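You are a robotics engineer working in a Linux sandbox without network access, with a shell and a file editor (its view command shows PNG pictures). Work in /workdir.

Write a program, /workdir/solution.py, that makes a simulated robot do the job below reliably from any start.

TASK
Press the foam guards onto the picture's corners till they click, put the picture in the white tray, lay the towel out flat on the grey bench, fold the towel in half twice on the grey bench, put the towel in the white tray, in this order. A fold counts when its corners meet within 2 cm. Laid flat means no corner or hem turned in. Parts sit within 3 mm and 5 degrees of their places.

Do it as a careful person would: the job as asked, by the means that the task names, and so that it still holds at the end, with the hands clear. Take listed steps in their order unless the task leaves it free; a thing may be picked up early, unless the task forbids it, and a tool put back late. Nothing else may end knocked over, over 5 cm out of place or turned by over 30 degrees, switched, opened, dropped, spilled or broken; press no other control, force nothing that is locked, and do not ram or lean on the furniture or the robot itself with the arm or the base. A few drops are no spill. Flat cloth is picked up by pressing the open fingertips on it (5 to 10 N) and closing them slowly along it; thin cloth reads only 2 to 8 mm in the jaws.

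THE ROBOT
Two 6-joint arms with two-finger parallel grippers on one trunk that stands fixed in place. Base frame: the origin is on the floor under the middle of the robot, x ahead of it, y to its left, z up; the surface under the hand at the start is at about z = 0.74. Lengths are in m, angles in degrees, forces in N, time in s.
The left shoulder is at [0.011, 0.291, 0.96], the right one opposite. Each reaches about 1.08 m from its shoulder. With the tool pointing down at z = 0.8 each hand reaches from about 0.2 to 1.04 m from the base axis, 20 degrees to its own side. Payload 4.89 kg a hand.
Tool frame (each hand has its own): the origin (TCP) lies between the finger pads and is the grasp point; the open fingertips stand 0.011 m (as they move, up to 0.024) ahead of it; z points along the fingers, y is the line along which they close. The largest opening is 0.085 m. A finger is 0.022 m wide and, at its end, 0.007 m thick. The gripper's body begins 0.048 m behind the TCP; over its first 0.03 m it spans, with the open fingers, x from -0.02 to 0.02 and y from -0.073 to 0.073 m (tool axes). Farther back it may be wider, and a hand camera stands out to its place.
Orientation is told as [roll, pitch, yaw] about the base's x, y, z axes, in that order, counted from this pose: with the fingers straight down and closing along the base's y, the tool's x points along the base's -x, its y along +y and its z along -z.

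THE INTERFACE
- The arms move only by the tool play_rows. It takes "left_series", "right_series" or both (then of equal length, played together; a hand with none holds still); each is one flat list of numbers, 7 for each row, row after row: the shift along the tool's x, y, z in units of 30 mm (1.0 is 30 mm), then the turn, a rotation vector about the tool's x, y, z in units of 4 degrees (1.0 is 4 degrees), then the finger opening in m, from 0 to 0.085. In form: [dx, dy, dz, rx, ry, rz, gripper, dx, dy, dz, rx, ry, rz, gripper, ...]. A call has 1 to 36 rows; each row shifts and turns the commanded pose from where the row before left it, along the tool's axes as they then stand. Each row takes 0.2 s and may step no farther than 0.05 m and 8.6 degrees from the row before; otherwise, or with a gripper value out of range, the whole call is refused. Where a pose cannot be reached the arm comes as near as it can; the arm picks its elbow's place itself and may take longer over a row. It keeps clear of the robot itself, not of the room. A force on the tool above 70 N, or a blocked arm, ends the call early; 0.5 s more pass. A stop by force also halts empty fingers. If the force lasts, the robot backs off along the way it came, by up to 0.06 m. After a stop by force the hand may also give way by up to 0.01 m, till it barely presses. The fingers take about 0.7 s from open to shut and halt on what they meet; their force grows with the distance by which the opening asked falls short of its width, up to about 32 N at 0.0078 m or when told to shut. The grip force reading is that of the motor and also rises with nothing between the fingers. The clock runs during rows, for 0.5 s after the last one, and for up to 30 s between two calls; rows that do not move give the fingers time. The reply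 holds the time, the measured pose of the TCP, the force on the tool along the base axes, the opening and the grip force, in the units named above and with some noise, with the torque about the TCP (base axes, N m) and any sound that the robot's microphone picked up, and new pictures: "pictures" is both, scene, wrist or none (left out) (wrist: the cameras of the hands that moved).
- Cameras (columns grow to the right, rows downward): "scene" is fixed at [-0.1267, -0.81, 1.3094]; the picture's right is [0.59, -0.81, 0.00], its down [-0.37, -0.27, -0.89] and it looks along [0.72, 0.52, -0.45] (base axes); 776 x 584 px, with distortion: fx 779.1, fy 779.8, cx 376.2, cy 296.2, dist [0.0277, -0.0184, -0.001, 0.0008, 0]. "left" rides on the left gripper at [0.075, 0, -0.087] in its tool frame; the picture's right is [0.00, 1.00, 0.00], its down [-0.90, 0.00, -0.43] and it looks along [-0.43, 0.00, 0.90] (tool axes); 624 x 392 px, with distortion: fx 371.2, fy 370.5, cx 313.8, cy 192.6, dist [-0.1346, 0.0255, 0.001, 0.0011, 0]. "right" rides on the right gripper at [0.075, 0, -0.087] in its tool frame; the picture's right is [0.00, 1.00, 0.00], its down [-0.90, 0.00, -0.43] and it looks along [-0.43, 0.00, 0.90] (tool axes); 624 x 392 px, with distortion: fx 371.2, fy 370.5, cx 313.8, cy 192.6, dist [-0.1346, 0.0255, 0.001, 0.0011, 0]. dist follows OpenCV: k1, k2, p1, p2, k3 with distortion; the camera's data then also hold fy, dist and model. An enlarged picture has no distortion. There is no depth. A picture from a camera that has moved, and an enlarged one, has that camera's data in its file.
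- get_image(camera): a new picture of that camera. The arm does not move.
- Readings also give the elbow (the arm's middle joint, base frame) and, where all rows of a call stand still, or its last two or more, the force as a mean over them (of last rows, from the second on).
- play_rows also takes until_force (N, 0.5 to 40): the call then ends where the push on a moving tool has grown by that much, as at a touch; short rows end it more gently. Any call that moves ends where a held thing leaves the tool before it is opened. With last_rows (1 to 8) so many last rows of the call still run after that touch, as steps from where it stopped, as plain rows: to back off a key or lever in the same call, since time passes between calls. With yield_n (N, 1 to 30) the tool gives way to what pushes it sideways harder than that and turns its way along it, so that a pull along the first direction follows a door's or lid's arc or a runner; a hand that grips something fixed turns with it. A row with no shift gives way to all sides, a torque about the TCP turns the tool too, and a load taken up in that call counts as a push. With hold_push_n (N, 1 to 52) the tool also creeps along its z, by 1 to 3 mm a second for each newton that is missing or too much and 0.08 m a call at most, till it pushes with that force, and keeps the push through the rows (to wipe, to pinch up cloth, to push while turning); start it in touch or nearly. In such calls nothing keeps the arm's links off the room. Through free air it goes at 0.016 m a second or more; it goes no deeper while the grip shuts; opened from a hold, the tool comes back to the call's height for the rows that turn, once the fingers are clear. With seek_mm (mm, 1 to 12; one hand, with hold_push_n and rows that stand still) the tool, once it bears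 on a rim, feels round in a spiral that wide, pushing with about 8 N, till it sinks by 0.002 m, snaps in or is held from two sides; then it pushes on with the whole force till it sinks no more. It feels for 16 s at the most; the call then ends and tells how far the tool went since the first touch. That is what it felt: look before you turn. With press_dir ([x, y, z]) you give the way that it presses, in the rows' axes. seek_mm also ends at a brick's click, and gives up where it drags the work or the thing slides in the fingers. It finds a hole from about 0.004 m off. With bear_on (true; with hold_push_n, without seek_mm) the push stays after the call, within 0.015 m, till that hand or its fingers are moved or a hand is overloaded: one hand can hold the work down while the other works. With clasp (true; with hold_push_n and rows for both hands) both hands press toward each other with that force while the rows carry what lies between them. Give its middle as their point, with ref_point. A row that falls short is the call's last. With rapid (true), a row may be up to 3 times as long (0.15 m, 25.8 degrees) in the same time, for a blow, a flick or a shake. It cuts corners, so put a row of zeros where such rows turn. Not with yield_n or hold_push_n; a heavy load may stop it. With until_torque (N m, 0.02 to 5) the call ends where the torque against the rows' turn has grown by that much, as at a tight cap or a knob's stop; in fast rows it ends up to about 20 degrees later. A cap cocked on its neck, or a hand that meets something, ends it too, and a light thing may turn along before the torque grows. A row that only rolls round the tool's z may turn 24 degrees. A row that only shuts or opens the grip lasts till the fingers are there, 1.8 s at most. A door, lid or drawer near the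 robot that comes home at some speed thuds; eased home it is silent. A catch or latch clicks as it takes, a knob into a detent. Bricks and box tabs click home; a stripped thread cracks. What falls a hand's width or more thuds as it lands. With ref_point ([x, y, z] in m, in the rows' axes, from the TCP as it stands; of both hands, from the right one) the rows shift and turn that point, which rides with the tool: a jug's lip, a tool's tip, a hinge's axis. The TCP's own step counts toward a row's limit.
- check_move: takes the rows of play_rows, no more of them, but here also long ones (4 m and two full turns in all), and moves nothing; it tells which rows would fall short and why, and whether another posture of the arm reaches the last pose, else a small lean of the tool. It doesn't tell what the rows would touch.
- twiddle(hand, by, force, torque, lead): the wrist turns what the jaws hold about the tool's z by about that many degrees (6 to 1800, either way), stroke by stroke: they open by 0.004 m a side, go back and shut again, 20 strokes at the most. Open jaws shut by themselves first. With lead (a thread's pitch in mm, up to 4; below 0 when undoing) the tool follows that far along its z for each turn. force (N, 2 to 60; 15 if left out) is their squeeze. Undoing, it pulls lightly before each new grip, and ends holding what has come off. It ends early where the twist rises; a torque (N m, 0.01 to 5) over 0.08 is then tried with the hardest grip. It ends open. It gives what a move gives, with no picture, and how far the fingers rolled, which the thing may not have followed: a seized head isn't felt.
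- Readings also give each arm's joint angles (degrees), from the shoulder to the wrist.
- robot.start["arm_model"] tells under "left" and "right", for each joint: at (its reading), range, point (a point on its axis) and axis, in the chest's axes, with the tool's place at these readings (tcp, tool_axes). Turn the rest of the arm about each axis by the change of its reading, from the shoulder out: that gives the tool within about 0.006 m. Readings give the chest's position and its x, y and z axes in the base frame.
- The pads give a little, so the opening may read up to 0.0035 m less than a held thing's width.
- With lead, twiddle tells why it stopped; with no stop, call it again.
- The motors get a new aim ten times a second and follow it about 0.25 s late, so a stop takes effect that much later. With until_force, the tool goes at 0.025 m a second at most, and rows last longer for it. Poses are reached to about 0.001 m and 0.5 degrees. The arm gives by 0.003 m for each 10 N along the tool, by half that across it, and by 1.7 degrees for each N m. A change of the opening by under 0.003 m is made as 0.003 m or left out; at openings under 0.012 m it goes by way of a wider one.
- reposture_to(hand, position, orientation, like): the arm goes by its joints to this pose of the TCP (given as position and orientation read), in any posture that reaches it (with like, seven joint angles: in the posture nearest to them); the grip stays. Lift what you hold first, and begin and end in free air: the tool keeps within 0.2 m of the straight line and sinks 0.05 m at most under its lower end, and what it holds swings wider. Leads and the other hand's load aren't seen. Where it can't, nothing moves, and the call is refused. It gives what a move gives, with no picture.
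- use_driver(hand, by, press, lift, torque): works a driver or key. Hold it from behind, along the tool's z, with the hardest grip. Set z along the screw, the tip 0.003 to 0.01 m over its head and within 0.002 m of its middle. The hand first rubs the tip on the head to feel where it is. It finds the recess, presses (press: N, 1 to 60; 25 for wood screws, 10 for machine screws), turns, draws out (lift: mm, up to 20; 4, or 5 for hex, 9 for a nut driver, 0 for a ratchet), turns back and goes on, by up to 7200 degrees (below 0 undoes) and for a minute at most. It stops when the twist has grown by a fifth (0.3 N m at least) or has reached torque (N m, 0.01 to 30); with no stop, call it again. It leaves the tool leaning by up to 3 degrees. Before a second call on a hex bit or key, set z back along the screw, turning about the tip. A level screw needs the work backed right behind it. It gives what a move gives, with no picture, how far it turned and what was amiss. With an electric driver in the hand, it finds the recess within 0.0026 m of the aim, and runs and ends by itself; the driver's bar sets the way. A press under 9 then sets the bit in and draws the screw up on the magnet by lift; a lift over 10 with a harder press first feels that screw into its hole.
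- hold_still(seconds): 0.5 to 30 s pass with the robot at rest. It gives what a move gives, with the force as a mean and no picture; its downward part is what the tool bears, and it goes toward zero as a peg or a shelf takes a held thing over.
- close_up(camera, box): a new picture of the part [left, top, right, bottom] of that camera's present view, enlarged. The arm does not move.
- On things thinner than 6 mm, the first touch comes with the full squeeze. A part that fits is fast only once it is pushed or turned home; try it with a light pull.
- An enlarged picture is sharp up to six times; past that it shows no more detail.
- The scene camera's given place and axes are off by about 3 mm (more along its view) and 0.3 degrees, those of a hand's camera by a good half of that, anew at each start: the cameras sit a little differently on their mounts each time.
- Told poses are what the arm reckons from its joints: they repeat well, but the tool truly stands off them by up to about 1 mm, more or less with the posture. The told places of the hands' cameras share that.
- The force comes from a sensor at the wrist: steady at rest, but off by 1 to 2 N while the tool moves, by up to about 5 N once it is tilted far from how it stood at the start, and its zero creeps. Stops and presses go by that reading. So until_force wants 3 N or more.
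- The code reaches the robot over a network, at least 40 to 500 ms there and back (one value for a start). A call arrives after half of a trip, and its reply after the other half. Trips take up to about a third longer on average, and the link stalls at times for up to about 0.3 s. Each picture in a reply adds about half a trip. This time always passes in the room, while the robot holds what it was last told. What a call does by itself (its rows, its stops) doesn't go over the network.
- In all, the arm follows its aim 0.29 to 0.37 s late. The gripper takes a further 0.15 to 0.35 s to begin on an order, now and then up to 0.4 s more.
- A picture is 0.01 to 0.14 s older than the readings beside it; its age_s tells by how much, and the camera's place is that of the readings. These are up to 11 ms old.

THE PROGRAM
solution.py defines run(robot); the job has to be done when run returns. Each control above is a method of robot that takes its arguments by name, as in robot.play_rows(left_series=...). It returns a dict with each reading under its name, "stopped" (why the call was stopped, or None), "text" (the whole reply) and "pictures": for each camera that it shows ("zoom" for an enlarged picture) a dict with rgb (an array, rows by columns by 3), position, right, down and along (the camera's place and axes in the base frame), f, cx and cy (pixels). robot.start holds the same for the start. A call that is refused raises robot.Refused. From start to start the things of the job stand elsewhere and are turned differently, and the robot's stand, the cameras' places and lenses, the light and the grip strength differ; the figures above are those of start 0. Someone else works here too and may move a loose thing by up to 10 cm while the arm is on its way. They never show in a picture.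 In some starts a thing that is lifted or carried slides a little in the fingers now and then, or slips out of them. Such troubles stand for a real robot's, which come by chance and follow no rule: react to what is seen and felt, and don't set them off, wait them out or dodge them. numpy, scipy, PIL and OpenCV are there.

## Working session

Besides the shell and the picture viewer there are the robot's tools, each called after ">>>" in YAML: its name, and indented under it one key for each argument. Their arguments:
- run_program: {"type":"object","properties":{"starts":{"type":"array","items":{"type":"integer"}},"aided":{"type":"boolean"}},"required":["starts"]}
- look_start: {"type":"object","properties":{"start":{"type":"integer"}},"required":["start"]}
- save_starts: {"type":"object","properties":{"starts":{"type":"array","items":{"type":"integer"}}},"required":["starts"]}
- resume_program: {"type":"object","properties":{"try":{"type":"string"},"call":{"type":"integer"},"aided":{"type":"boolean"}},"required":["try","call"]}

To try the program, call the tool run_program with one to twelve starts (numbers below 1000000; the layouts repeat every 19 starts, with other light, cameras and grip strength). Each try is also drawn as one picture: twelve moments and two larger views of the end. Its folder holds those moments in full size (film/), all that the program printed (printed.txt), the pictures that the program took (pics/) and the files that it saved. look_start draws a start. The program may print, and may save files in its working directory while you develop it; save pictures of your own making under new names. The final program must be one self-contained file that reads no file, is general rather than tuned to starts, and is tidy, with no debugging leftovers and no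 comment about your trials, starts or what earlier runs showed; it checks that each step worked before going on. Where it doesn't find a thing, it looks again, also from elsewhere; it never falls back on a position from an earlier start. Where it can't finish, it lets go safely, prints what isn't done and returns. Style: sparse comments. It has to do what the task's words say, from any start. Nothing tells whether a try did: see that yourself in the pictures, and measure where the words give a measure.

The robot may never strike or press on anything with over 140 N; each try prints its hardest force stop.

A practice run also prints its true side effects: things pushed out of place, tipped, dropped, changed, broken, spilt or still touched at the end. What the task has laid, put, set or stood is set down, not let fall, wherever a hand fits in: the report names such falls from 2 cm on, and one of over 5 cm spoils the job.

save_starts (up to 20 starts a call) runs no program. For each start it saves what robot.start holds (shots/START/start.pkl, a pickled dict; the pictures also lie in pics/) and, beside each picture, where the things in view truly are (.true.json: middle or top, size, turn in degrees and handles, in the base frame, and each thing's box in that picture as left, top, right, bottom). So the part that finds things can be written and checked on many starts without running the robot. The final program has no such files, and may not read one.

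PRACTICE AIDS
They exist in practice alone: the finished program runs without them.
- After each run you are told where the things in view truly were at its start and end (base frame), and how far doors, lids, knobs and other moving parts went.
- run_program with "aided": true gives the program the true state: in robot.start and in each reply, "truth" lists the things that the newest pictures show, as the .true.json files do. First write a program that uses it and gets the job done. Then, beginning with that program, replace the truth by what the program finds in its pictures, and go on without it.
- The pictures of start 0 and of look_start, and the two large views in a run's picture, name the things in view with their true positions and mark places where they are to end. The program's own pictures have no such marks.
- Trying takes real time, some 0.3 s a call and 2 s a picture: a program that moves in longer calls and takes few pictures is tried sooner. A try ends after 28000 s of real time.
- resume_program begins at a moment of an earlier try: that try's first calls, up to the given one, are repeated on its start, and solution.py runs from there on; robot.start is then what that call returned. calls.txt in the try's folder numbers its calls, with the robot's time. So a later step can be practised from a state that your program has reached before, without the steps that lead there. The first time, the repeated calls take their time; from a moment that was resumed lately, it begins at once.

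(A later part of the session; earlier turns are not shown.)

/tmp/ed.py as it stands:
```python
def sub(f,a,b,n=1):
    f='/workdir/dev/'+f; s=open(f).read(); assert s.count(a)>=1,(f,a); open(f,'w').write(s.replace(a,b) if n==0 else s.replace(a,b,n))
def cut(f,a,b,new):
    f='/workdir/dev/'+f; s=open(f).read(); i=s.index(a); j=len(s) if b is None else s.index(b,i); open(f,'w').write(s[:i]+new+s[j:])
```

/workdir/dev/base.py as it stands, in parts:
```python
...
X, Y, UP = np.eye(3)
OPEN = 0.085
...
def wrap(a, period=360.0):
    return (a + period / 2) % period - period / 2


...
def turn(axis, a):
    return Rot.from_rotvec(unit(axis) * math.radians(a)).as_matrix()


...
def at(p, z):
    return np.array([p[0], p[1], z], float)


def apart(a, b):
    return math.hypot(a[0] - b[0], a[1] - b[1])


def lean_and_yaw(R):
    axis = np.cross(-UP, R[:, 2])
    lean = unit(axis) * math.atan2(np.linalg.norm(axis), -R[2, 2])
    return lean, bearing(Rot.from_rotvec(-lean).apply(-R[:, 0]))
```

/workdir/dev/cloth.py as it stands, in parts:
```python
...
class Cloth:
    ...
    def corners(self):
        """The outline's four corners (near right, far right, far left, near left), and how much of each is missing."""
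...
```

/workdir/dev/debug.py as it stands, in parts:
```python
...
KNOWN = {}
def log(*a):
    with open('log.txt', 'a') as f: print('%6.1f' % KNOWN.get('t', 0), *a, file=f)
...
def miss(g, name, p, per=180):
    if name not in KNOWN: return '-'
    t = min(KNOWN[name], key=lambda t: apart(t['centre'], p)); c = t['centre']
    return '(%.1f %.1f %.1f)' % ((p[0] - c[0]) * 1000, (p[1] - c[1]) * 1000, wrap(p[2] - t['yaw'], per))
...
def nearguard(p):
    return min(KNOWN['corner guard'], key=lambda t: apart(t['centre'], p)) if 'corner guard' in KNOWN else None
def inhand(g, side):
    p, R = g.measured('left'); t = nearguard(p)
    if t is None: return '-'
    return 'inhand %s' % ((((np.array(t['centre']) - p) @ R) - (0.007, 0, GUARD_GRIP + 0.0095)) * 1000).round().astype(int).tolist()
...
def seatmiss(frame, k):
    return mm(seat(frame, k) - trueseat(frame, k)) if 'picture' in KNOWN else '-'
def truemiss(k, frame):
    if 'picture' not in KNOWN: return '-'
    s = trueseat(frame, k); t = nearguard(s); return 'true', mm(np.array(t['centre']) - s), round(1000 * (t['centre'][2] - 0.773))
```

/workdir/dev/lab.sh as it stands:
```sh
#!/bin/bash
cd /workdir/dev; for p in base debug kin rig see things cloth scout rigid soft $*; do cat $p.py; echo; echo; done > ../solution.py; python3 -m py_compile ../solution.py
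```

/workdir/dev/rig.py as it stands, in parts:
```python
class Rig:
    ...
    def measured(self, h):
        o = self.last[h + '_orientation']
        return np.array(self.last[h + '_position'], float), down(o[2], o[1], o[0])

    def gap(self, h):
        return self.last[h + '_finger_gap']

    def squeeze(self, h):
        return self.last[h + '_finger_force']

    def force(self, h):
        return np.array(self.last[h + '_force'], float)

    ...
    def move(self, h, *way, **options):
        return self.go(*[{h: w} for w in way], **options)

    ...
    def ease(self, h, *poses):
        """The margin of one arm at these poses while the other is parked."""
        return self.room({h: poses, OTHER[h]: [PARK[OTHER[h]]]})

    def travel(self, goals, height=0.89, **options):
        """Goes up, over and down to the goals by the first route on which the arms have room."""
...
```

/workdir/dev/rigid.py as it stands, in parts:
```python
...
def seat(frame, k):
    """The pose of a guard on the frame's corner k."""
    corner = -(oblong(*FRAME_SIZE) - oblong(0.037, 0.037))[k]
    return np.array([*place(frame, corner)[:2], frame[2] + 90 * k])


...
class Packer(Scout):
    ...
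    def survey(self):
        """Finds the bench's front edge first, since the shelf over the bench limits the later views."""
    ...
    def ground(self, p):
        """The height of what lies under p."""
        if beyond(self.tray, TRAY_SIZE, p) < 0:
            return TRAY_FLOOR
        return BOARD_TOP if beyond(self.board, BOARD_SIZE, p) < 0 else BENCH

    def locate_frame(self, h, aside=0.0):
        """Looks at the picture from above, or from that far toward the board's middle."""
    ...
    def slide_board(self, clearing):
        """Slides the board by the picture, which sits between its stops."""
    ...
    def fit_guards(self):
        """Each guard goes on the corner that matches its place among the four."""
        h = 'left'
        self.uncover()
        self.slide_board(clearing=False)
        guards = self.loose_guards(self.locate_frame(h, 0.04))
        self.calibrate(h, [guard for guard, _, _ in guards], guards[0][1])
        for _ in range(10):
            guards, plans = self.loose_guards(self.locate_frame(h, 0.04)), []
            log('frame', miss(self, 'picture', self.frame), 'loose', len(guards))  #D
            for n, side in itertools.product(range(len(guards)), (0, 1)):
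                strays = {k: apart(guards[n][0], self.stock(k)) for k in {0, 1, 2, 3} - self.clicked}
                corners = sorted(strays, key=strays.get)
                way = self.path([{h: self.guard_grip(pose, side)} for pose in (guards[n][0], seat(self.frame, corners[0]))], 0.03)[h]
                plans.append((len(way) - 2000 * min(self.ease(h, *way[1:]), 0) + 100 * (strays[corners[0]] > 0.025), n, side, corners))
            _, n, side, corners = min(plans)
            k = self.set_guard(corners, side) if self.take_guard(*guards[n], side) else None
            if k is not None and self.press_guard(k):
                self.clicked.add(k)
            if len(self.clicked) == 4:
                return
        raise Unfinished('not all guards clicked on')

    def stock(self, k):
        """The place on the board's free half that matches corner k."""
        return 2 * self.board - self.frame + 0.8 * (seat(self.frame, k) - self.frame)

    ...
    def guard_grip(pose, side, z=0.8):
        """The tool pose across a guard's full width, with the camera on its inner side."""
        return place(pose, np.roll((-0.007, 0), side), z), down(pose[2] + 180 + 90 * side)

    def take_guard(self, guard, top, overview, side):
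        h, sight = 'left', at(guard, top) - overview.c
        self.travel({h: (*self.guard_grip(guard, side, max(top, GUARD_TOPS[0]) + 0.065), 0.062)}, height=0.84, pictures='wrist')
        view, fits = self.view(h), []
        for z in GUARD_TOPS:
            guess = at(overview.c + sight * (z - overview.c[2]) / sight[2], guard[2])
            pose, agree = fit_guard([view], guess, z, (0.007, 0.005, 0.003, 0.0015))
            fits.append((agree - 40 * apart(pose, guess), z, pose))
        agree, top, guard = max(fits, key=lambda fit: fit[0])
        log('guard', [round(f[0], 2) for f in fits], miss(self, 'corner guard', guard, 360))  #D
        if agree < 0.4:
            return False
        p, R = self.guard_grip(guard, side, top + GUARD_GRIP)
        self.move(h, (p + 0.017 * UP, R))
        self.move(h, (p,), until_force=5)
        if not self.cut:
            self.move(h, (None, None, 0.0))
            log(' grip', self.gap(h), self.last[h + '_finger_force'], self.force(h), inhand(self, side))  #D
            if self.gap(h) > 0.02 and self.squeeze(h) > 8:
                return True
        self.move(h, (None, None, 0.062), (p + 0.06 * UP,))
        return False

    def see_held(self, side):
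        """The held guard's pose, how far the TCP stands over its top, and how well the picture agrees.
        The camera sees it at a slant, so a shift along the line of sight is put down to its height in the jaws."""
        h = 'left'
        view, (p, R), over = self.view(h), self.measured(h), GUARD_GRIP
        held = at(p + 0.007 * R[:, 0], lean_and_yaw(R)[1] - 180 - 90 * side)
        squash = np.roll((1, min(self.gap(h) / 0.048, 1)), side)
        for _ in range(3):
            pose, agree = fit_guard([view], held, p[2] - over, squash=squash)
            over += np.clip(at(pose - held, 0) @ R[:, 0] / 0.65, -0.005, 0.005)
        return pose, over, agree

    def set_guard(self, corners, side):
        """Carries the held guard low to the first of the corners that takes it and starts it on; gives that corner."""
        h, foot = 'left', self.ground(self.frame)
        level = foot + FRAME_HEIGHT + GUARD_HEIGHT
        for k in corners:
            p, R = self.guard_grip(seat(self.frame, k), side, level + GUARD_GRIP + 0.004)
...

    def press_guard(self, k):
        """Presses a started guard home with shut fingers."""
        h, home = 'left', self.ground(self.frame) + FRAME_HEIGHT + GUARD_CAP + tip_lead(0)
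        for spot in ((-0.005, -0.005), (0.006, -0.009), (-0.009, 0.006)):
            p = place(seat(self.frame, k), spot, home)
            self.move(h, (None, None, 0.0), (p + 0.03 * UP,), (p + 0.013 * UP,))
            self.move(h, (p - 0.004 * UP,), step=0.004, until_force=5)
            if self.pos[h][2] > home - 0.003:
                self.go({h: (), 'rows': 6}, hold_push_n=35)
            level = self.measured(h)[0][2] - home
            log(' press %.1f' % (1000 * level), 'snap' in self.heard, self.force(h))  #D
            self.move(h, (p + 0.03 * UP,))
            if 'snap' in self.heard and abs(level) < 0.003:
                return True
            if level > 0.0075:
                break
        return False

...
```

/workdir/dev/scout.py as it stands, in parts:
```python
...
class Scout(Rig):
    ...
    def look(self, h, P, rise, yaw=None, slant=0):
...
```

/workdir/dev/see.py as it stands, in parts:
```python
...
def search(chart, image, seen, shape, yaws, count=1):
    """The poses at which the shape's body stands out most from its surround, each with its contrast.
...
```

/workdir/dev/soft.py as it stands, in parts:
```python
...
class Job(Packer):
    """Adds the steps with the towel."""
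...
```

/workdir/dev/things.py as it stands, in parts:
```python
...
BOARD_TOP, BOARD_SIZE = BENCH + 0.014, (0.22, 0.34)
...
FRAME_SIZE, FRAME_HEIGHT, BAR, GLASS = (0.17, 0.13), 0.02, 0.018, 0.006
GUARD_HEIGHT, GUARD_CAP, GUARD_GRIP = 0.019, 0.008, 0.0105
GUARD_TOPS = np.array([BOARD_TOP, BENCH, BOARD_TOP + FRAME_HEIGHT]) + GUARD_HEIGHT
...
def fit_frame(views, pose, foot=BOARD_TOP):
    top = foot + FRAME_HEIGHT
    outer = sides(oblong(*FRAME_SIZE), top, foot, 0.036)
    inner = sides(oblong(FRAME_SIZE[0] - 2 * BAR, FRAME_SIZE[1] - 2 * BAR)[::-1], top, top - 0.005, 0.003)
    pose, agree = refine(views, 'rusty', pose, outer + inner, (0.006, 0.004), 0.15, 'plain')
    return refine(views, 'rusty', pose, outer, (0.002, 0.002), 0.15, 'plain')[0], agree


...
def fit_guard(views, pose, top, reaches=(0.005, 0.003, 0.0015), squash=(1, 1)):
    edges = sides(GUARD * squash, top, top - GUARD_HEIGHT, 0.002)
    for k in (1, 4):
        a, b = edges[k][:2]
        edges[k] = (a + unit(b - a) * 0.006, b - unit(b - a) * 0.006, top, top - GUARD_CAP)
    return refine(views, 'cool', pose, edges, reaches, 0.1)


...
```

```bash
cd /workdir; cat > dev/e20.py <<'E'
import traceback
def run(robot):
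    job = Job(robot); h = 'left'
    job.survey()
    job.slide_board(clearing=False)
    job.locate_frame(h, 0.04)
    job.look(h, at(job.board, BOARD_TOP), 0.4, 0)
    spots = [np.array(t['centre']) for t in KNOWN['corner guard']]
    def shut(s, p):
        if s == 0: job.move(h, (None, None, 0.0))
        if s == 1: job.move(h, (None, None, 0.028))
        if s == 2: job.move(h, *[(None, None, w) for w in (0.05, 0.045, 0.04, 0.035, 0.03, 0.025)])
        if s == 3: job.move(h, *[(p + i * 0.0003 * UP, None, 0.05 - 0.003 * i) for i in range(1, 10)], (None, None, 0.0))
        if s == 4: job.move(h, (p + 0.003 * UP, None, 0.026), (), (), (), ())
    for n in range(30):
        s = n % 5; k = (n // 5) % 4
        t = nearguard(spots[k])
        if t['tilt'] > 5 or apart(t['centre'], spots[k]) > 0.02: continue
        guard = np.array([*t['centre'][:2], t['yaw']])
        side = max((0, 1), key=lambda side: min(job.ease(h, job.guard_grip(guard, side)), 0.01) + 1e-4 * ((n // 20 + side) % 2))
        p, R = job.guard_grip(guard, side, GUARD_TOPS[0] + GUARD_GRIP)
        if n % 5 == 0 or apart(job.pos[h], p) > 0.02: job.travel({h: (p + 0.05 * UP, R, 0.062)}, height=0.84, pictures='wrist')
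        job.move(h, (p + 0.017 * UP, R, 0.062), (p,), ())
        shut(s, p)
        a = (job.gap(h), job.squeeze(h), job.force(h)[2], inhand(job, side), nearguard(spots[k])['tilt'], str(job.last['stopped'])[-45:])
        job.move(h, (p + 0.03 * UP,), (p + 0.03 * UP + 0.03 * X,), (p + 0.03 * UP,), ())
        log('S', s, side, *a, '|', job.gap(h), job.squeeze(h), inhand(job, side), nearguard(spots[k])['tilt'], str(job.last['stopped'])[-30:])
        job.move(h, (p + 0.001 * UP,), (None, None, 0.062), (p + 0.03 * UP,))
E
dev/lab.sh e20
```

```text
(no output)
```

>>> run_program:
  starts: [2,3,6,13]
  aided: true

```text
start 2: the program ran to its end; ended at 240 s after 126 calls; force stops 0; side effects: none; picture: runs/030_start2/film.png
truly, at the start (base frame, m): corner guard middle [0.655, 0.179, 0.763], turned 177.0 degrees; corner guard middle [0.651, 0.103, 0.763], turned 177.0 degrees; corner guard middle [0.555, 0.184, 0.763], turned 177.0 degrees; corner guard middle [0.551, 0.108, 0.763], turned 177.0 degrees; picture middle [0.595, -0.022, 0.764], turned 177.0 degrees; white tray top [0.458, -0.547, 0.744], turned -91.0 degrees; towel middle [0.43, -0.212, 0.763], its own corners [[0.391, -0.238, 0.743], [0.492, -0.301, 0.743], [0.443, -0.078, 0.743], [0.292, -0.238, 0.743]], 25% lying open; grey bench top [0.67, -0.27, 0.74], turned -90.0 degrees; picture board middle [0.599, 0.056, 0.749], turned 177.0 degrees; white tray middle [0.458, -0.547, 0.767], turned -91.0 degrees
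truly, at the end (base frame, m): corner guard middle [0.655, 0.176, 0.763], turned 176.0 degrees; corner guard middle [0.657, 0.116, 0.766], turned 172.0 degrees; corner guard middle [0.555, 0.188, 0.763], turned 176.0 degrees; corner guard middle [0.55, 0.109, 0.763], turned 178.0 degrees; picture middle [0.595, -0.022, 0.764], turned 177.0 degrees; white tray top [0.458, -0.547, 0.744], turned -91.0 degrees; towel middle [0.43, -0.212, 0.763], its own corners [[0.391, -0.238, 0.743], [0.492, -0.301, 0.743], [0.443, -0.078, 0.743], [0.292, -0.238, 0.743]], 25% lying open; grey bench top [0.67, -0.27, 0.74], turned -90.0 degrees; picture board middle [0.599, 0.056, 0.749], turned 177.0 degrees

start 3: the program ran to its end; ended at 260 s after 130 calls; force stops 0; side effects: none; picture: runs/030_start3/film.png
truly, at the start (base frame, m): corner guard middle [0.686, -0.038, 0.763], turned 10.0 degrees; corner guard middle [0.673, 0.037, 0.763], turned 10.0 degrees; corner guard middle [0.784, -0.022, 0.763], turned 10.0 degrees; corner guard middle [0.772, 0.053, 0.763], turned 10.0 degrees; picture middle [0.701, 0.171, 0.764], turned 10.0 degrees; white tray top [0.612, -0.447, 0.744], turned -73.0 degrees; towel middle [0.555, -0.164, 0.762], its own corners [[0.523, -0.2, 0.743], [0.628, -0.254, 0.743], [0.55, -0.016, 0.744], [0.426, -0.171, 0.743]], 27% lying open; grey bench top [0.82, -0.17, 0.74], turned -90.0 degrees; white tray middle [0.612, -0.447, 0.767], turned -73.0 degrees; picture board middle [0.714, 0.094, 0.749], turned 10.0 degrees
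truly, at the end (base frame, m): corner guard middle [0.693, -0.032, 0.763], turned 12.0 degrees; corner guard middle [0.678, 0.041, 0.763], turned 11.0 degrees; corner guard middle [0.787, -0.018, 0.763], turned 10.0 degrees; corner guard middle [0.776, 0.056, 0.763], turned 10.0 degrees; picture middle [0.701, 0.171, 0.764], turned 10.0 degrees; white tray top [0.612, -0.447, 0.744], turned -73.0 degrees; towel middle [0.555, -0.164, 0.762], its own corners [[0.523, -0.2, 0.743], [0.628, -0.254, 0.743], [0.55, -0.016, 0.744], [0.426, -0.171, 0.743]], 27% lying open; grey bench top [0.82, -0.17, 0.74], turned -90.0 degrees; picture board middle [0.714, 0.094, 0.749], turned 10.0 degrees

start 6: the program ran to its end; ended at 276 s after 130 calls; force stops 0; side effects: none; picture: runs/030_start6/film.png
truly, at the start (base frame, m): corner guard middle [0.568, 0.107, 0.763], turned -18.0 degrees; corner guard middle [0.591, 0.18, 0.763], turned -18.0 degrees; corner guard middle [0.663, 0.077, 0.763], turned -18.0 degrees; corner guard middle [0.687, 0.149, 0.763], turned -18.0 degrees; picture middle [0.678, 0.286, 0.764], turned -18.0 degrees; white tray top [0.483, -0.477, 0.744], turned -90.0 degrees; towel middle [0.454, -0.053, 0.762], its own corners [[0.417, -0.078, 0.743], [0.511, -0.146, 0.743], [0.489, 0.087, 0.743], [0.315, -0.033, 0.743]], 26% lying open; grey bench top [0.72, -0.12, 0.74], turned -90.0 degrees; picture board middle [0.654, 0.212, 0.749], turned -18.0 degrees; white tray middle [0.483, -0.477, 0.767], turned -90.0 degrees
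truly, at the end (base frame, m): corner guard middle [0.574, 0.103, 0.763], turned -18.0 degrees; corner guard middle [0.596, 0.178, 0.763], turned -18.0 degrees; corner guard middle [0.669, 0.076, 0.763], turned -18.0 degrees; corner guard middle [0.699, 0.145, 0.763], turned -18.0 degrees; picture middle [0.678, 0.286, 0.764], turned -18.0 degrees; white tray top [0.483, -0.477, 0.744], turned -90.0 degrees; towel middle [0.454, -0.053, 0.762], its own corners [[0.417, -0.078, 0.743], [0.511, -0.146, 0.743], [0.489, 0.087, 0.743], [0.315, -0.033, 0.743]], 26% lying open; grey bench top [0.72, -0.12, 0.74], turned -90.0 degrees; picture board middle [0.654, 0.212, 0.749], turned -18.0 degrees; white tray middle [0.483, -0.477, 0.767], turned -90.0 degrees

start 13: the program ran to its end; ended at 266 s after 130 calls; force stops 1, the hardest at 70 N; side effects: none; picture: runs/030_start13/film.png
truly, at the start (base frame, m): corner guard middle [0.661, -0.162, 0.763], turned 41.0 degrees; corner guard middle [0.612, -0.104, 0.763], turned 41.0 degrees; corner guard middle [0.737, -0.097, 0.763], turned 41.0 degrees; corner guard middle [0.688, -0.039, 0.763], turned 41.0 degrees; picture middle [0.566, 0.026, 0.764], turned 41.0 degrees; white tray top [0.476, -0.569, 0.744], turned -107.0 degrees; towel middle [0.45, -0.219, 0.762], its own corners [[0.413, -0.249, 0.743], [0.517, -0.299, 0.743], [0.439, -0.072, 0.744], [0.314, -0.239, 0.743]], 27% lying open; grey bench top [0.67, -0.32, 0.74], turned -90.0 degrees; white tray middle [0.476, -0.569, 0.767], turned -107.0 degrees; picture board middle [0.617, -0.034, 0.749], turned 41.0 degrees
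truly, at the end (base frame, m): corner guard middle [0.676, -0.155, 0.763], turned 43.0 degrees; corner guard middle [0.629, -0.107, 0.763], turned 41.0 degrees; corner guard middle [0.745, -0.095, 0.763], turned 41.0 degrees; corner guard middle [0.697, -0.034, 0.763], turned 41.0 degrees; picture middle [0.567, 0.025, 0.764], turned 41.0 degrees; white tray top [0.476, -0.569, 0.744], turned -107.0 degrees; towel middle [0.45, -0.219, 0.762], its own corners [[0.413, -0.249, 0.743], [0.517, -0.299, 0.743], [0.439, -0.072, 0.744], [0.314, -0.239, 0.743]], 27% lying open; grey bench top [0.67, -0.32, 0.74], turned -90.0 degrees; picture board middle [0.617, -0.034, 0.749], turned 41.0 degrees; white tray middle [0.476, -0.569, 0.767], turned -107.0 degrees
```

```bash
cd /workdir/runs; cat > /tmp/gs.py <<'E'
import sys,glob,re,numpy as np
R={}
for f in glob.glob(f'/workdir/runs/{sys.argv[1]}_*/log.txt'):
    for l in open(f):
        m=re.match(r'\s*[\d.]+ S (\d+) (\d) (\S+) (\S+) (\S+) inhand (\[.*?\]) (\d+) (.*) \| (\S+) (\S+) inhand (\[.*?\]) (\d+) (.*)',l)
        if m: R.setdefault(int(m[1]),[]).append((float(m[3]),float(m[4]),float(m[5]),*eval(m[6]),int(m[7]),m[8]!='None',float(m[9]),float(m[10]),*eval(m[11]),int(m[12]),m[13]!='None'))
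np.set_printoptions(suppress=True,linewidth=200,precision=1)
for s in sorted(R):
    a=np.array(R[s],float); a[:,[0,8]]*=1000
    print(s,len(a),'stops',a[:,7].sum(),a[:,14].sum()); print('  mean',a.mean(0)); print('  std ',a.std(0)); print('  max ',np.abs(a).max(0))
E
python3 /tmp/gs.py 030; grep -h " ! " 030_*/log.txt | cut -c1-120
```

```text
0 24 stops 1.0 0.0
  mean [27.8 37.5  1.8 -0.   0.9  0.3  0.4  0.  27.7 37.7 -0.2  0.9  0.5  0.4  0. ]
  std  [0.4 5.6 2.1 1.5 2.6 1.6 0.5 0.2 0.4 5.4 1.5 2.7 1.6 0.5 0. ]
  max  [28.5 44.4  7.2  6.  10.   4.   1.   1.  28.4 44.5  6.  10.   5.   1.   0. ]
1 24 stops 1.0 0.0
  mean [31.5 14.7  2.1 -0.2  0.1  0.8  0.1  0.  31.5 14.5 -0.2  0.4  0.4  0.1  0. ]
  std  [0.4 0.9 1.2 0.9 0.4 1.  0.3 0.2 0.4 0.8 1.1 0.5 0.8 0.3 0. ]
  max  [32.3 16.3  4.7  3.   1.   3.   1.   1.  32.  15.9  4.   1.   2.   1.   0. ]
2 24 stops 0.0 0.0
  mean [29.7 20.9  2.9  0.4  0.1  0.6  0.5  0.  29.7 20.6  0.4  0.1  0.7  0.6  0. ]
  std  [0.4 1.5 1.7 1.  0.6 1.3 1.1 0.  0.4 1.6 1.  0.6 0.9 1.1 0. ]
  max  [30.4 23.8  7.3  3.   1.   3.   5.   0.  30.4 23.5  3.   1.   3.   5.   0. ]
3 24 stops 0.0 0.0
  mean [28.8 35.6  0.8  0.   0.9  1.8  1.2  0.  28.8 35.8 -0.1  0.8  2.   1.5  0. ]
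  std  [3.7 5.4 1.1 1.2 2.4 0.8 1.  0.  3.8 5.4 1.3 2.2 0.9 1.3 0. ]
  max  [46.4 42.3  3.7  3.   9.   3.   3.   0.  46.8 44.1  3.   9.   3.   5.   0. ]
4 23 stops 0.0 0.0
  mean [30.5 17.9  2.5 -0.4  0.2  3.9  0.2  0.  30.4 17.9 -0.3  0.4  3.7  0.2  0. ]
  std  [0.4 1.2 1.3 1.2 0.6 0.8 0.4 0.  0.4 1.2 1.2 0.6 0.7 0.4 0. ]
  max  [31.  19.5  5.3  4.   1.   5.   1.   0.  31.  19.7  4.   2.   5.   1.   0. ]
  25.7   ! 7 stopped in row 1 (left hand): the held thing left the tool; the commanded pose is now the measured one
 154.3   ! 74 stopped in row 1 (left hand): the force on the tool passed its limit at 70 N (the readings are from after 
```

```bash
cd /workdir/runs; grep -E "mount|frame|guard|over|press" 029_start12/log.txt | cut -c1-170 | head -24; echo; cat 029_*/log.txt | grep " over " | python3 -c "
import sys,re,numpy as np
A=[]
for l in sys.stdin:
    m=re.search(r'over (\d) (\S+) agree (\S+) (\S+) over (\S+) inhand (\[.*?\]) \((.*?)\) seat (\[.*?\]) (\[.*?\])',l)
    if m and float(m[2])>0.045: A.append([float(m[3]),float(m[5])-eval(m[6])[2],*map(float,m[7].split()),*eval(m[8]),*eval(m[9])])
A=np.array(A); np.set_printoptions(suppress=True,precision=1,linewidth=200); print(len(A),A.mean(0),A.std(0),np.abs(A).max(0),sep='\n')"
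```

```text
  40.8 mount left 8 [-0.9  1.4 -0.5  0.4  0.3  0. ] rms 0.32 ['(-1.4 -1.8 0.4)', '(-2.2 -2.7 1.9)', '(-1.2 -0.3 0.1)', '(-1.2 -1.2 0.7)']
  43.0 frame (-1.5 -1.5 0.3) loose 4
  48.5 guard [0.88, 0.57, 0.48] (-1.1 -1.5 0.1)
  58.0  over 2 0.0481 agree 0.82 0.89 over 4.8 inhand [3, 0, 0] (-3.5 -0.6 -2.7) seat [-2, -2] [-1, -1]
  85.5  press -1.3 True [-7.5  4.2 35.8]
  90.8 frame (-1.7 -1.2 -0.6) loose 3
  95.8 guard [0.86, 0.37, 0.28] (-0.9 -1.2 0.3)
 107.0  over 3 0.0476 agree 0.85 0.54 over 5.1 inhand [4, 0, 0] (-1.0 -3.9 -1.7) seat [-2, -1] [-1, 1]
 129.8  over 3 0.0476 agree 0.80 0.63 over 5.3 inhand [3, 0, 0] (-1.1 -3.6 -0.6) seat [-2, -1] [-1, 1]
 152.5  over 3 0.0476 agree 0.80 0.67 over 5.1 inhand [4, 1, 0] (-1.7 -3.6 -1.5) seat [-2, -1] [-1, 0]
 174.9  over 3 0.0476 agree 0.82 0.53 over 5.1 inhand [4, 0, 0] (-1.1 -4.0 -0.8) seat [-2, -1] [-1, 0]
 206.7 frame (-2.1 -1.5 -0.2) loose 3
 210.3 guard [0.86, 0.25, 0.03] (-1.0 0.0 -0.6)
 220.2  over 3 0.0476 agree 1.00 0.61 over 0.8 inhand [0, 1, 0] (-1.5 -0.2 -0.9) seat [-2, -1] [-1, 0]
 240.9  press -1.9 True [-5.3  6.  35.7]
 244.3 frame (-1.5 -1.0 0.1) loose 2
 249.4 guard [0.85, 0.31, 0.2] (-0.6 -0.5 0.4)
 261.8  over 0 0.0473 agree 0.93 0.71 over 3.4 inhand [0, 0, 1] (-0.1 -0.3 1.5) seat [-1, -1] [-2, -1]
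 292.6  press -1.6 True [-8.   6.5 35.8]
 297.9 frame (-1.5 -0.7 -0.2) loose 1
 301.3 guard [0.88, 0.36, 0.18] (-0.9 -0.8 0.3)
 311.6  over 1 0.0473 agree 0.61 0.76 over 1.1 inhand [-3, 0, 2] (-3.2 -0.7 0.8) seat [-1, -1] [-2, -1]
 329.1  press -1.3 True [-7.7  4.4 34.4]
 420.2 mount right 9 [-1.  -1.3  0.8  1.5 -0.4 -0. ] rms 0.27 ['(-1.2 0.8 -1.0)', '(-1.9 0.4 1.0)', '(0.6 1.3 -0.0)', '(-1.3 -0.4 -0.0)']

53
[ 0.7  0.9 -0.  -0.6 -0.1  0.1 -0.1 -0.1 -0. ]
[0.2 2.3 1.6 1.9 1.3 1.4 1.2 1.5 1.4]
[1.  5.3 3.8 7.7 4.1 5.  3.  3.  3. ]
```

```bash
cd /workdir; cat /tmp/ed.py; python3 - <<'E'
exec(open('/tmp/ed.py').read())
sub('rigid.py',"plans.append((len(way) - 2000 * min(self.ease(h, *way[1:]), 0) + 100 * (strays[corners[0]] > 0.025), n, side, corners))",
"plans.append((len(way) - 20000 * min(self.ease(h, *way[1:]) - 0.008, 0) + 100 * (strays[corners[0]] > 0.025), n, side, corners))")
sub('rigid.py',"""            k = self.set_guard(corners, side) if self.take_guard(*guards[n], side) else None
""","""            over = self.take_guard(*guards[n], side)
            k = None if over is None else self.set_guard(corners, side, over)
""")
cut('rigid.py',"    def take_guard(","    def press_guard(",'''    def take_guard(self, guard, top, overview, side):
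        """Grips a loose guard; gives how far the TCP then stands over its top."""
        h, sight = 'left', at(guard, top) - overview.c
        self.travel({h: (*self.guard_grip(guard, side, max(top, GUARD_TOPS[0]) + 0.065), 0.062)}, height=0.84, pictures='wrist')
        view, fits = self.view(h), []
        for z in GUARD_TOPS:
            guess = at(overview.c + sight * (z - overview.c[2]) / sight[2], guard[2])
            pose, agree = fit_guard([view], guess, z, (0.007, 0.005, 0.003, 0.0015))
            fits.append((agree - 40 * apart(pose, guess), z, pose))
        agree, top, guard = max(fits, key=lambda fit: fit[0])
        log('guard', [round(f[0], 2) for f in fits], miss(self, 'corner guard', guard, 360))  #D
        if agree < 0.4:
            return None
        p, R = self.guard_grip(guard, side, top + GUARD_GRIP)
        self.move(h, (p + 0.017 * UP, R))
        self.move(h, (p,), until_force=5)
        if not self.cut:
            self.move(h, *[(None, None, opening) for opening in (0.05, 0.045, 0.04, 0.035, 0.031, 0.027)])
            log(' grip', self.gap(h), self.last[h + '_finger_force'], self.force(h), inhand(self, side), 'over %.1f' % (1000 * (self.measured(h)[0][2] - top - GUARD_GRIP)))  #D
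            if not self.cut and self.holds_guard():
                return self.measured(h)[0][2] - top
        self.move(h, (None, None, 0.07), (p + 0.06 * UP,))
        return None

    def holds_guard(self):
        return 0.0283 < self.gap('left') < 0.051 and self.squeeze('left') > 6

    def see_held(self, side, over):
        """The pose of the held guard, which the grip may squash, and how well the picture agrees."""
        view, (p, R) = self.view('left'), self.measured('left')
        held = at(p + 0.007 * R[:, 0], lean_and_yaw(R)[1] - 180 - 90 * side)
        return fit_guard([view], held, p[2] - over, (0.007, 0.005, 0.003, 0.0015), np.roll((1, min(self.gap('left') / 0.048, 1)), side))

    def set_guard(self, corners, side, over):
        """Carries the held guard low to the first of the corners that takes it and starts it on; gives that corner."""
        h, foot = 'left', self.ground(self.frame)
        level = foot + FRAME_HEIGHT + GUARD_HEIGHT
        for k in corners:
            p, R = self.guard_grip(seat(self.frame, k), side, level + over + 0.004)
            self.move(h, (at(self.pos[h], 0.819),), (at(p, 0.819), R), (p,), (), (), (), step=0.03, pictures='wrist')
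            for attempt in range(5):
                if self.squeeze(h) < 6:
                    self.move(h, (None, None, OPEN), (at(self.pos[h], 0.86),))
                    return None
                squashed = self.gap(h) < 0.045
                held, agree = self.see_held(side, over)
                frame, fits = fit_frame([self.view(h)], self.frame, foot)
                log(' over', k, self.gap(h), 'agree %.2f %.2f' % (agree, fits), 'over %.1f' % (1000 * (over - GUARD_GRIP)), inhand(self, side), miss(self, 'corner guard', held, 360), 'seat', seatmiss(self.frame, k), seatmiss(frame, k))  #D
                if agree < 0.4 or fits < 0.3 or apart(frame, self.frame) > 0.008 or squashed and attempt:
                    break
                goal, rest = seat(frame if attempt % 2 else self.frame, k), level + over
                spin = turn(UP, wrap(goal[2] - held[2]))
                p, R = at(goal, rest + 0.003) + spin @ at(self.pos[h] - held, 0), spin @ self.rot[h]
                self.move(h, (p, R), (), pictures='wrist' if squashed else 'none')
                if squashed:
                    continue
                self.heard = ''
                self.move(h, (at(p, rest - 0.0085),), step=0.003, until_force=6)
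                sunk = rest - self.pos[h][2]
                log(' in %.1f' % (1000 * sunk), self.force(h), truemiss(k, self.frame))  #D
                if sunk < -0.003:
                    over -= sunk
                elif sunk < 0.007:
                    self.move(h, (), (), (), hold_push_n=15, seek_mm=4)
                    log(' seek %.1f' % (1000 * (rest - self.measured(h)[0][2])), self.force(h), truemiss(k, self.frame))  #D
                if self.measured(h)[0][2] < rest - 0.005:
                    self.move(h, (None, None, 0.06), (at(self.pos[h], rest + 0.03),))
                    return k
                self.move(h, (at(p, level + over + 0.004),), (), pictures='wrist')
            if not squashed:
                break
        p, R = self.guard_grip(at(self.stock(k), seat(self.frame, k)[2]), side, 0.819)
        self.move(h, (at(self.pos[h], 0.819),), (p, R), step=0.03)
        self.move(h, (at(p, self.ground(p) + GUARD_HEIGHT + over - 0.004),), until_force=4)
        self.move(h, (None, None, 0.07), (at(p, 0.86),))
        return None

''')
E
cd runs; for s in 4 5 6 11 12 15; do echo "== $s"; grep -E "uncover|pinch|taut|flat\?|FAIL|tight" 029_start$s/log.txt | cut -c1-190 | head -14; done
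```

```text
def sub(f,a,b,n=1):
    f='/workdir/dev/'+f; s=open(f).read(); assert s.count(a)>=1,(f,a); open(f,'w').write(s.replace(a,b) if n==0 else s.replace(a,b,n))
def cut(f,a,b,new):
    f='/workdir/dev/'+f; s=open(f).read(); i=s.index(a); j=len(s) if b is None else s.index(b,i); open(f,'w').write(s[:i]+new+s[j:])
== 4
   0.0 tight route -0.007 {'left': array([0.42, 0.15, 1.17]), 'right': array([ 0.42, -0.42,  1.17])}
   5.8 uncover 2898 [ 0.471 -0.184  0.75 ] [-0.33 -0.94  0.  ] [[445, -234], [557, -266], [457, -49], [359, -257]]
  25.3 pinch [(0.0067, [-24, -55], 0)]
  38.5 uncovered [[454, -270], [572, -260], [466, -159], [409, -322]] open 0.21 top 0.809
 308.9 pinch [(0.004, [11, -21], 1), (0.0096, [7, -12], 3)]
 316.5 taut 0.274 [0.004, 0.0091]
 338.1 flat? area 0.0686 [  33. -300.   28. -162.] [11. 30.  3. 13.] [[[-116, 2]], [[-2, 1]], [[-2, 0]], [[-85, 21]]] open 0.56 top 0.777
 361.1 pinch [(0.0104, [36, 6], 1), (0.0061, [16, 5], 0)]
 366.5 taut 0.183 [0.0096, 0.0056]
 389.5 flat? area 0.0709 [ -25.  -36. -121. -130.] [14.  3.  2.  3.] [[[-38, 2]], [[-2, 0]], [[39, 103]], [[-82, 46]]] open 0.59 top 0.786
 412.2 pinch [(0.0077, [-9, -80], 2), (0.0091, [47, -12], 1)]
 420.3 taut 0.254 [0.0072, 0.0088]
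 436.5 flat? area 0.0818 [  30. -115.   62. -246.] [4. 2. 8. 4.] [[[-23, -73]], [[-6, -38]], [[4, 5]], [[-104, 47]]] open 0.66 top 0.766
 460.5 pinch [(0.0045, [21, 19], 0), (0.0072, [16, 57], 1)]
== 5
   0.0 tight route -0.030 {'left': array([0.42, 0.15, 1.17]), 'right': array([ 0.42, -0.42,  1.17])}
   5.0 uncover 2563 [ 0.544 -0.126  0.75 ] [ 0.15 -0.99  0.  ] [[483, -169], [591, -216], [510, 13], [382, -175]]
  30.8 pinch [(0.0036, [-64, -50], 0)]
  44.8 uncovered [[456, -262], [606, -219], [608, -102], [393, -184]] open 0.23 top 0.802
 374.1 pinch [(0.0073, [-3, 16], 2), (0.0073, [-18, -1], 3)]
 381.2 taut 0.224 [0.0067, 0.0073]
 398.6 flat? area 0.0829 [ -11.  -57.   -9. -186.] [9. 2. 2. 3.] [[[-45, 1]], [[-1, 0]], [[0, -6]], [[-4, 11]]] open 0.66 top 0.784
 422.1 pinch [(0.0053, [10, 14], 1), (0.0053, [17, -6], 0)]
 427.6 taut 0.213 [0.0045, 0.0045]
 445.9 flat? area 0.1102 [-14. -47.   4. -29.] [30.  3.  1.  2.] [[[-32, -2]], [[0, -2]], [[0, -1]], [[-34, -8]]] open 0.91 top 0.765
 468.9 pinch [(0.0, [17, 5], 2), (0.0056, [14, -11], 3)]
 477.1 flat? area 0.1125 [ -8. -51.  -5. -29.] [2. 1. 1. 4.] [[[-32, -2]], [[-1, 1]], [[1, 0]], [[-33, -1]]] open 0.91 top 0.769
 496.5 pinch [(0.0064, [13, 5], 2), (0.0056, [15, -10], 3)]
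 502.3 taut 0.212 [0.0045, 0.0039]
== 6
 281.9 pinch [(0.0068, [-6, 16], 2), (0.0068, [-24, 0], 3)]
 287.4 taut 0.166 [0.0044, 0.0048]
 304.9 flat? area 0.0647 [-149.   23. -233.   -1.] [30.  2.  3. 30.] [[[-6, 3]], [[-32, -56]], [[-6, 0]], [[-93, 15]]] open 0.54 top 0.780
 321.6 pinch [(0.0076, [18, -44], 2), (0.0056, [-1, -16], 3)]
 327.3 taut 0.199 [0.0076, 0.0056]
 349.8 flat? area 0.0959 [-16.  -5. -82. -75.] [ 3.  0. 30.  8.] [[[-1, -2]], [[-4, 2]], [[75, 16]], [[-58, 44]]] open 0.79 top 0.767
 370.3 pinch [(0.0064, [41, -18], 2), (0.0064, [-14, -9], 3)]
 376.0 taut 0.214 [0.006, 0.0064]
 398.9 flat? area 0.1077 [-12.  -3. -74. -60.] [ 4.  1. 30. 10.] [[[1, -3]], [[-3, 2]], [[65, 24]], [[-54, 38]]] open 0.88 top 0.768
 416.4 pinch [(0.0084, [38, -23], 2), (0.004, [-12, -12], 3)]
 421.8 taut 0.213 [0.008, 0.004]
 446.3 flat? area 0.1042 [-16.  -0. -85. -74.] [ 3.  2. 30.  2.] [[[-2, 0]], [[-4, 1]], [[71, 33]], [[-55, 50]]] open 0.85 top 0.769
 466.8 pinch [(0.0088, [46, -17], 2), (0.0064, [-10, -11], 3)]
 472.1 taut 0.210 [0.0084, 0.004]
== 11
   4.0 uncover 798 [ 0.494 -0.139  0.75 ] [ 0.98 -0.18  0.  ] [[361, -231], [444, -314], [453, -77], [258, -195]]
  27.6 pinch [(0.0067, [-33, 56], 2)]
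  40.0 uncovered [[361, -231], [444, -314], [564, -179], [295, -121]] open 0.34 top 0.794
  40.0 uncover 1533 [ 0.389 -0.178  0.75 ] [-0.47 -0.88  0.  ] [[361, -231], [444, -314], [564, -179], [295, -121]]
  52.5 pinch [(0.0065, [-36, -55], 0)]
  68.1 uncovered [[363, -266], [466, -333], [528, -147], [298, -246]] open 0.30 top 0.794
  68.1 uncover 429 [ 0.485 -0.158  0.75 ] [ 0.9  -0.44  0.  ] [[363, -266], [466, -333], [528, -147], [298, -246]]
  86.1 pinch [(0.0065, [46, 20], 2)]
  98.6 uncovered [[366, -269], [470, -332], [541, -158], [299, -241]] open 0.34 top 0.791
 378.9 pinch [(0.006, [-2, 27], 2), (0.0032, [39, -19], 1)]
 385.6 taut 0.207 [0.006, 0.0032]
 404.1 flat? area 0.0669 [-152. -103.   74. -228.] [10.  1.  4. 30.] [[[-130, -82]], [[-17, -28]], [[2, 1]], [[-11, -2]]] open 0.54 top 0.775
 426.1 pinch [(0.0036, [97, 93], 2), (0.0053, [106, -46], 0)]
 431.9 taut 0.221 [0.0036, 0.0056]
== 12
 447.0 pinch [(0.0044, [28, 38], 2), (0.0039, [-15, -3], 3)]
 452.7 taut 0.198 [0.0047, 0.0039]
 476.5 flat? area 0.1098 [ -8.   3.  -8. -80.] [ 4.  0.  5. 30.] [[[-3, -1]], [[-3, 3]], [[1, -6]], [[-62, 24]]] open 0.89 top 0.761
 499.0 pinch [(0.0068, [43, -6], 2), (0.006, [-13, -10], 3)]
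 505.3 taut 0.232 [0.0068, 0.0057]
 529.2 flat? area 0.1065 [ -2.   1. -74. -76.] [ 3.  2. 30.  3.] [[[-1, -1]], [[-4, 0]], [[71, 10]], [[-64, 14]]] open 0.86 top 0.770
 552.8 pinch [(0.0075, [45, 4], 2), (0.006, [-13, -13], 3)]
 558.9 taut 0.227 [0.0073, 0.0057]
 582.8 flat? area 0.1065 [-10.   1. -48. -86.] [ 3.  2. 30.  4.] [[[-1, -1]], [[-3, 1]], [[35, 23]], [[-63, 19]]] open 0.86 top 0.772
 607.5 pinch [(0.0068, [44, -2], 2), (0.0039, [-10, -12], 3)]
 613.5 taut 0.221 [0.0065, 0.0039]
 637.4 flat? area 0.1092 [ -7.   1.  -4. -73.] [3. 2. 3. 6.] [[[-2, -1]], [[-4, 0]], [[5, -1]], [[-66, 21]]] open 0.88 top 0.765
 670.4 pinch [(0.0, [11, 16], 1), (0.0039, [17, -8], 0)]
 685.2 flat? area 0.1098 [ -5.   3.  -5. -67.] [3. 2. 3. 6.] [[[-2, -1]], [[-2, 3]], [[5, -2]], [[-66, 19]]] open 0.89 top 0.765
== 15
   4.5 uncover 3899 [ 0.423 -0.111  0.75 ] [ 0.01 -1.    0.  ] [[390, -147], [498, -189], [403, 29], [276, -160]]
  24.5 pinch [(0.0121, [-42, -51], 0)]
  38.2 uncovered [[360, -311], [531, -199], [425, -25], [266, -149]] open 0.32 top 0.801
  38.2 uncover 1047 [ 0.419 -0.11   0.75 ] [ 0.21 -0.98  0.  ] [[360, -311], [531, -199], [425, -25], [266, -149]]
  53.3 pinch [(0.0068, [14, 70], 2)]
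  66.9 uncovered [[363, -313], [539, -206], [406, -82], [266, -136]] open 0.29 top 0.811
 390.2 pinch [(0.0053, [43, -58], 1), (0.006, [-19, 0], 3)]
 398.1 taut 0.281 [0.0044, 0.006]
 414.9 flat? area 0.0782 [  68. -338.  110. -206.] [30.  5.  2. 30.] [[[-20, 73]], [[0, 0]], [[-2, 0]], [[13, 65]]] open 0.63 top 0.785
 436.1 pinch [(0.0071, [101, -12], 1), (0.0065, [-10, -15], 3)]
 442.7 taut 0.282 [0.0071, 0.0065]
 459.5 flat? area 0.0781 [-136.  -61.  122. -179.] [ 5. 10.  2.  2.] [[[-146, -64]], [[-4, -3]], [[-1, 1]], [[0, -2]]] open 0.62 top 0.778
 483.3 pinch [(0.0044, [6, 17], 1), (0.006, [17, 4], 0)]
 489.1 taut 0.212 [0.0044, 0.0065]
```

```bash
cd /workdir/runs; grep -hE "pinch|taut|flat\?" 028_*/log.txt 029_start{3,13,14,16}/log.txt | cut -c1-170; ls 029_start6/pics/*right.png | wc -l; grep -n "" 029_start6/calls.txt | awk '$2>270 && $2<325' | tr '\n' ' '
```

```text
 248.9 pinch [(0.0021, [13, 40], 2), (0.006, [-18, -4], 3)]
 259.7 taut 0.282 [0.0, 0.0057]
 282.0 flat? area 0.1050 [-117.   -8.  -22.    2.] [ 3.  2.  2. 30.] [[[-5, 5]], [[-1, 3]], [[-3, 0]], [[-98, 70]]] open 0.85 top 0.766
 306.7 pinch [(0.0036, [-8, -12], 3), (0.006, [1, -19], 0)]
 314.3 taut 0.282 [0.0031, 0.006]
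 331.6 flat? area 0.1096 [  52. -122.  107. -133.] [2. 0. 1. 1.] [[[-5, 2]], [[-4, 4]], [[0, -6]], [[1, -2]]] open 0.89 top 0.767
 355.4 pinch [(0.0036, [6, 21], 2), (0.0065, [-12, 14], 3)]
 362.6 taut 0.223 [0.0036, 0.006]
 385.0 flat? area 0.1213 [ 1. -1. -2. -8.] [2. 1. 1. 4.] [[[-4, 2]], [[-4, 4]], [[-3, -3]], [[-1, 0]]] open 0.99 top 0.765
  61.6 pinch [(0.0044, [-9, 87], 2)]
 365.9 pinch [(0.006, [8, 16], 2), (0.006, [-12, 9], 3)]
 373.1 taut 0.211 [0.0041, 0.0041]
 395.8 flat? area 0.1232 [-0. -4.  1.  0.] [3. 1. 2. 1.] [[[0, 1]], [[-1, 3]], [[-2, 0]], [[2, -2]]] open 1.00 top 0.747
 272.1 pinch [(0.004, [-10, 17], 2), (0.0065, [-21, 1], 3)]
 277.4 taut 0.204 [0.004, 0.0061]
 299.7 flat? area 0.1186 [-17. -12.  -1.  -0.] [6. 1. 2. 2.] [[[-1, -4]], [[-3, 3]], [[-1, -1]], [[2, -3]]] open 0.98 top 0.753
 326.6 pinch [(0.0065, [-15, 8], 2), (0.0061, [-11, -6], 3)]
 331.8 taut 0.212 [0.004, 0.0058]
 353.0 flat? area 0.1224 [-1. -8. -2.  2.] [3. 2. 1. 2.] [[[-1, 0]], [[-5, 4]], [[-1, -3]], [[1, -4]]] open 1.00 top 0.749
 274.1 pinch [(0.0039, [-4, 21], 2), (0.0059, [-20, -1], 3)]
 279.7 taut 0.212 [0.0039, 0.0039]
 302.2 flat? area 0.1224 [-1. -5. -1. -2.] [2. 1. 0. 1.] [[[4, 3]], [[-1, 3]], [[-2, -2]], [[1, -1]]] open 1.00 top 0.747
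 279.1 pinch [(0.0057, [-14, 16], 2), (0.0076, [-21, 0], 3)]
 284.1 taut 0.195 [0.0061, 0.0076]
 307.4 flat? area 0.1170 [-16. -22.  -1.   2.] [6. 2. 1. 2.] [[[-2, -3]], [[-4, 2]], [[-2, -1]], [[-3, -2]]] open 0.96 top 0.759
 327.4 pinch [(0.0068, [-13, 9], 2), (0.0065, [-13, -5], 3)]
 332.6 taut 0.213 [0.0042, 0.0061]
 348.5 flat? area 0.1223 [ 1. -7. -2.  1.] [3. 1. 2. 2.] [[[0, 1]], [[-4, 3]], [[-3, -3]], [[-2, -1]]] open 0.99 top 0.748
 276.2 pinch [(0.0058, [-9, 16], 2), (0.0077, [-21, 3], 3)]
 281.7 taut 0.204 [0.0058, 0.007]
 304.1 flat? area 0.1167 [-16. -17.  -1.  -1.] [5. 1. 2. 3.] [[[-1, -2]], [[-3, 1]], [[-2, -4]], [[2, -5]]] open 0.96 top 0.755
 328.9 pinch [(0.0064, [-18, 11], 2), (0.0067, [-15, -6], 3)]
 334.3 taut 0.212 [0.0061, 0.0038]
 350.9 flat? area 0.1211 [ 0. -5. -1. -2.] [1. 1. 2. 2.] [[[3, 1]], [[-3, 2]], [[-2, -4]], [[1, -2]]] open 1.00 top 0.747
 326.8 pinch [(0.004, [-3, 19], 2), (0.004, [-19, -4], 3)]
 332.8 taut 0.211 [0.004, 0.004]
 355.2 flat? area 0.1219 [ 1. -5.  1. -4.] [2. 1. 1. 2.] [[[5, -1]], [[-2, 2]], [[-2, -2]], [[1, -2]]] open 1.00 top 0.747
  24.9 pinch [(0.008, [-39, -75], 0)]
 316.0 pinch [(0.0065, [2, 18], 2), (0.0065, [-16, -8], 3)]
 322.1 taut 0.214 [0.0065, 0.0065]
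 338.8 flat? area 0.1233 [ 1.  2.  2. -5.] [2. 1. 1. 4.] [[[0, 3]], [[-1, 2]], [[-5, 1]], [[-1, 1]]] open 1.00 top 0.747
28
90:90 270.4 s play_rows 91:91 272.5 s play_rows 92:92 280.9 s play_rows 93:93 281.9 s play_rows 94:94 286.1 s play_rows 95:95 287.4 s play_rows 96:96 295.4 s play_rows 97:97 297.8 s play_rows 98:98 301.2 s play_rows 99:99 304.9 s play_rows 100:100 311.1 s play_rows 101:101 312.2 s play_rows 102:102 314.5 s play_rows 103:103 317.0 s play_rows 104:104 320.5 s play_rows 105:105 321.6 s play_rows 
```

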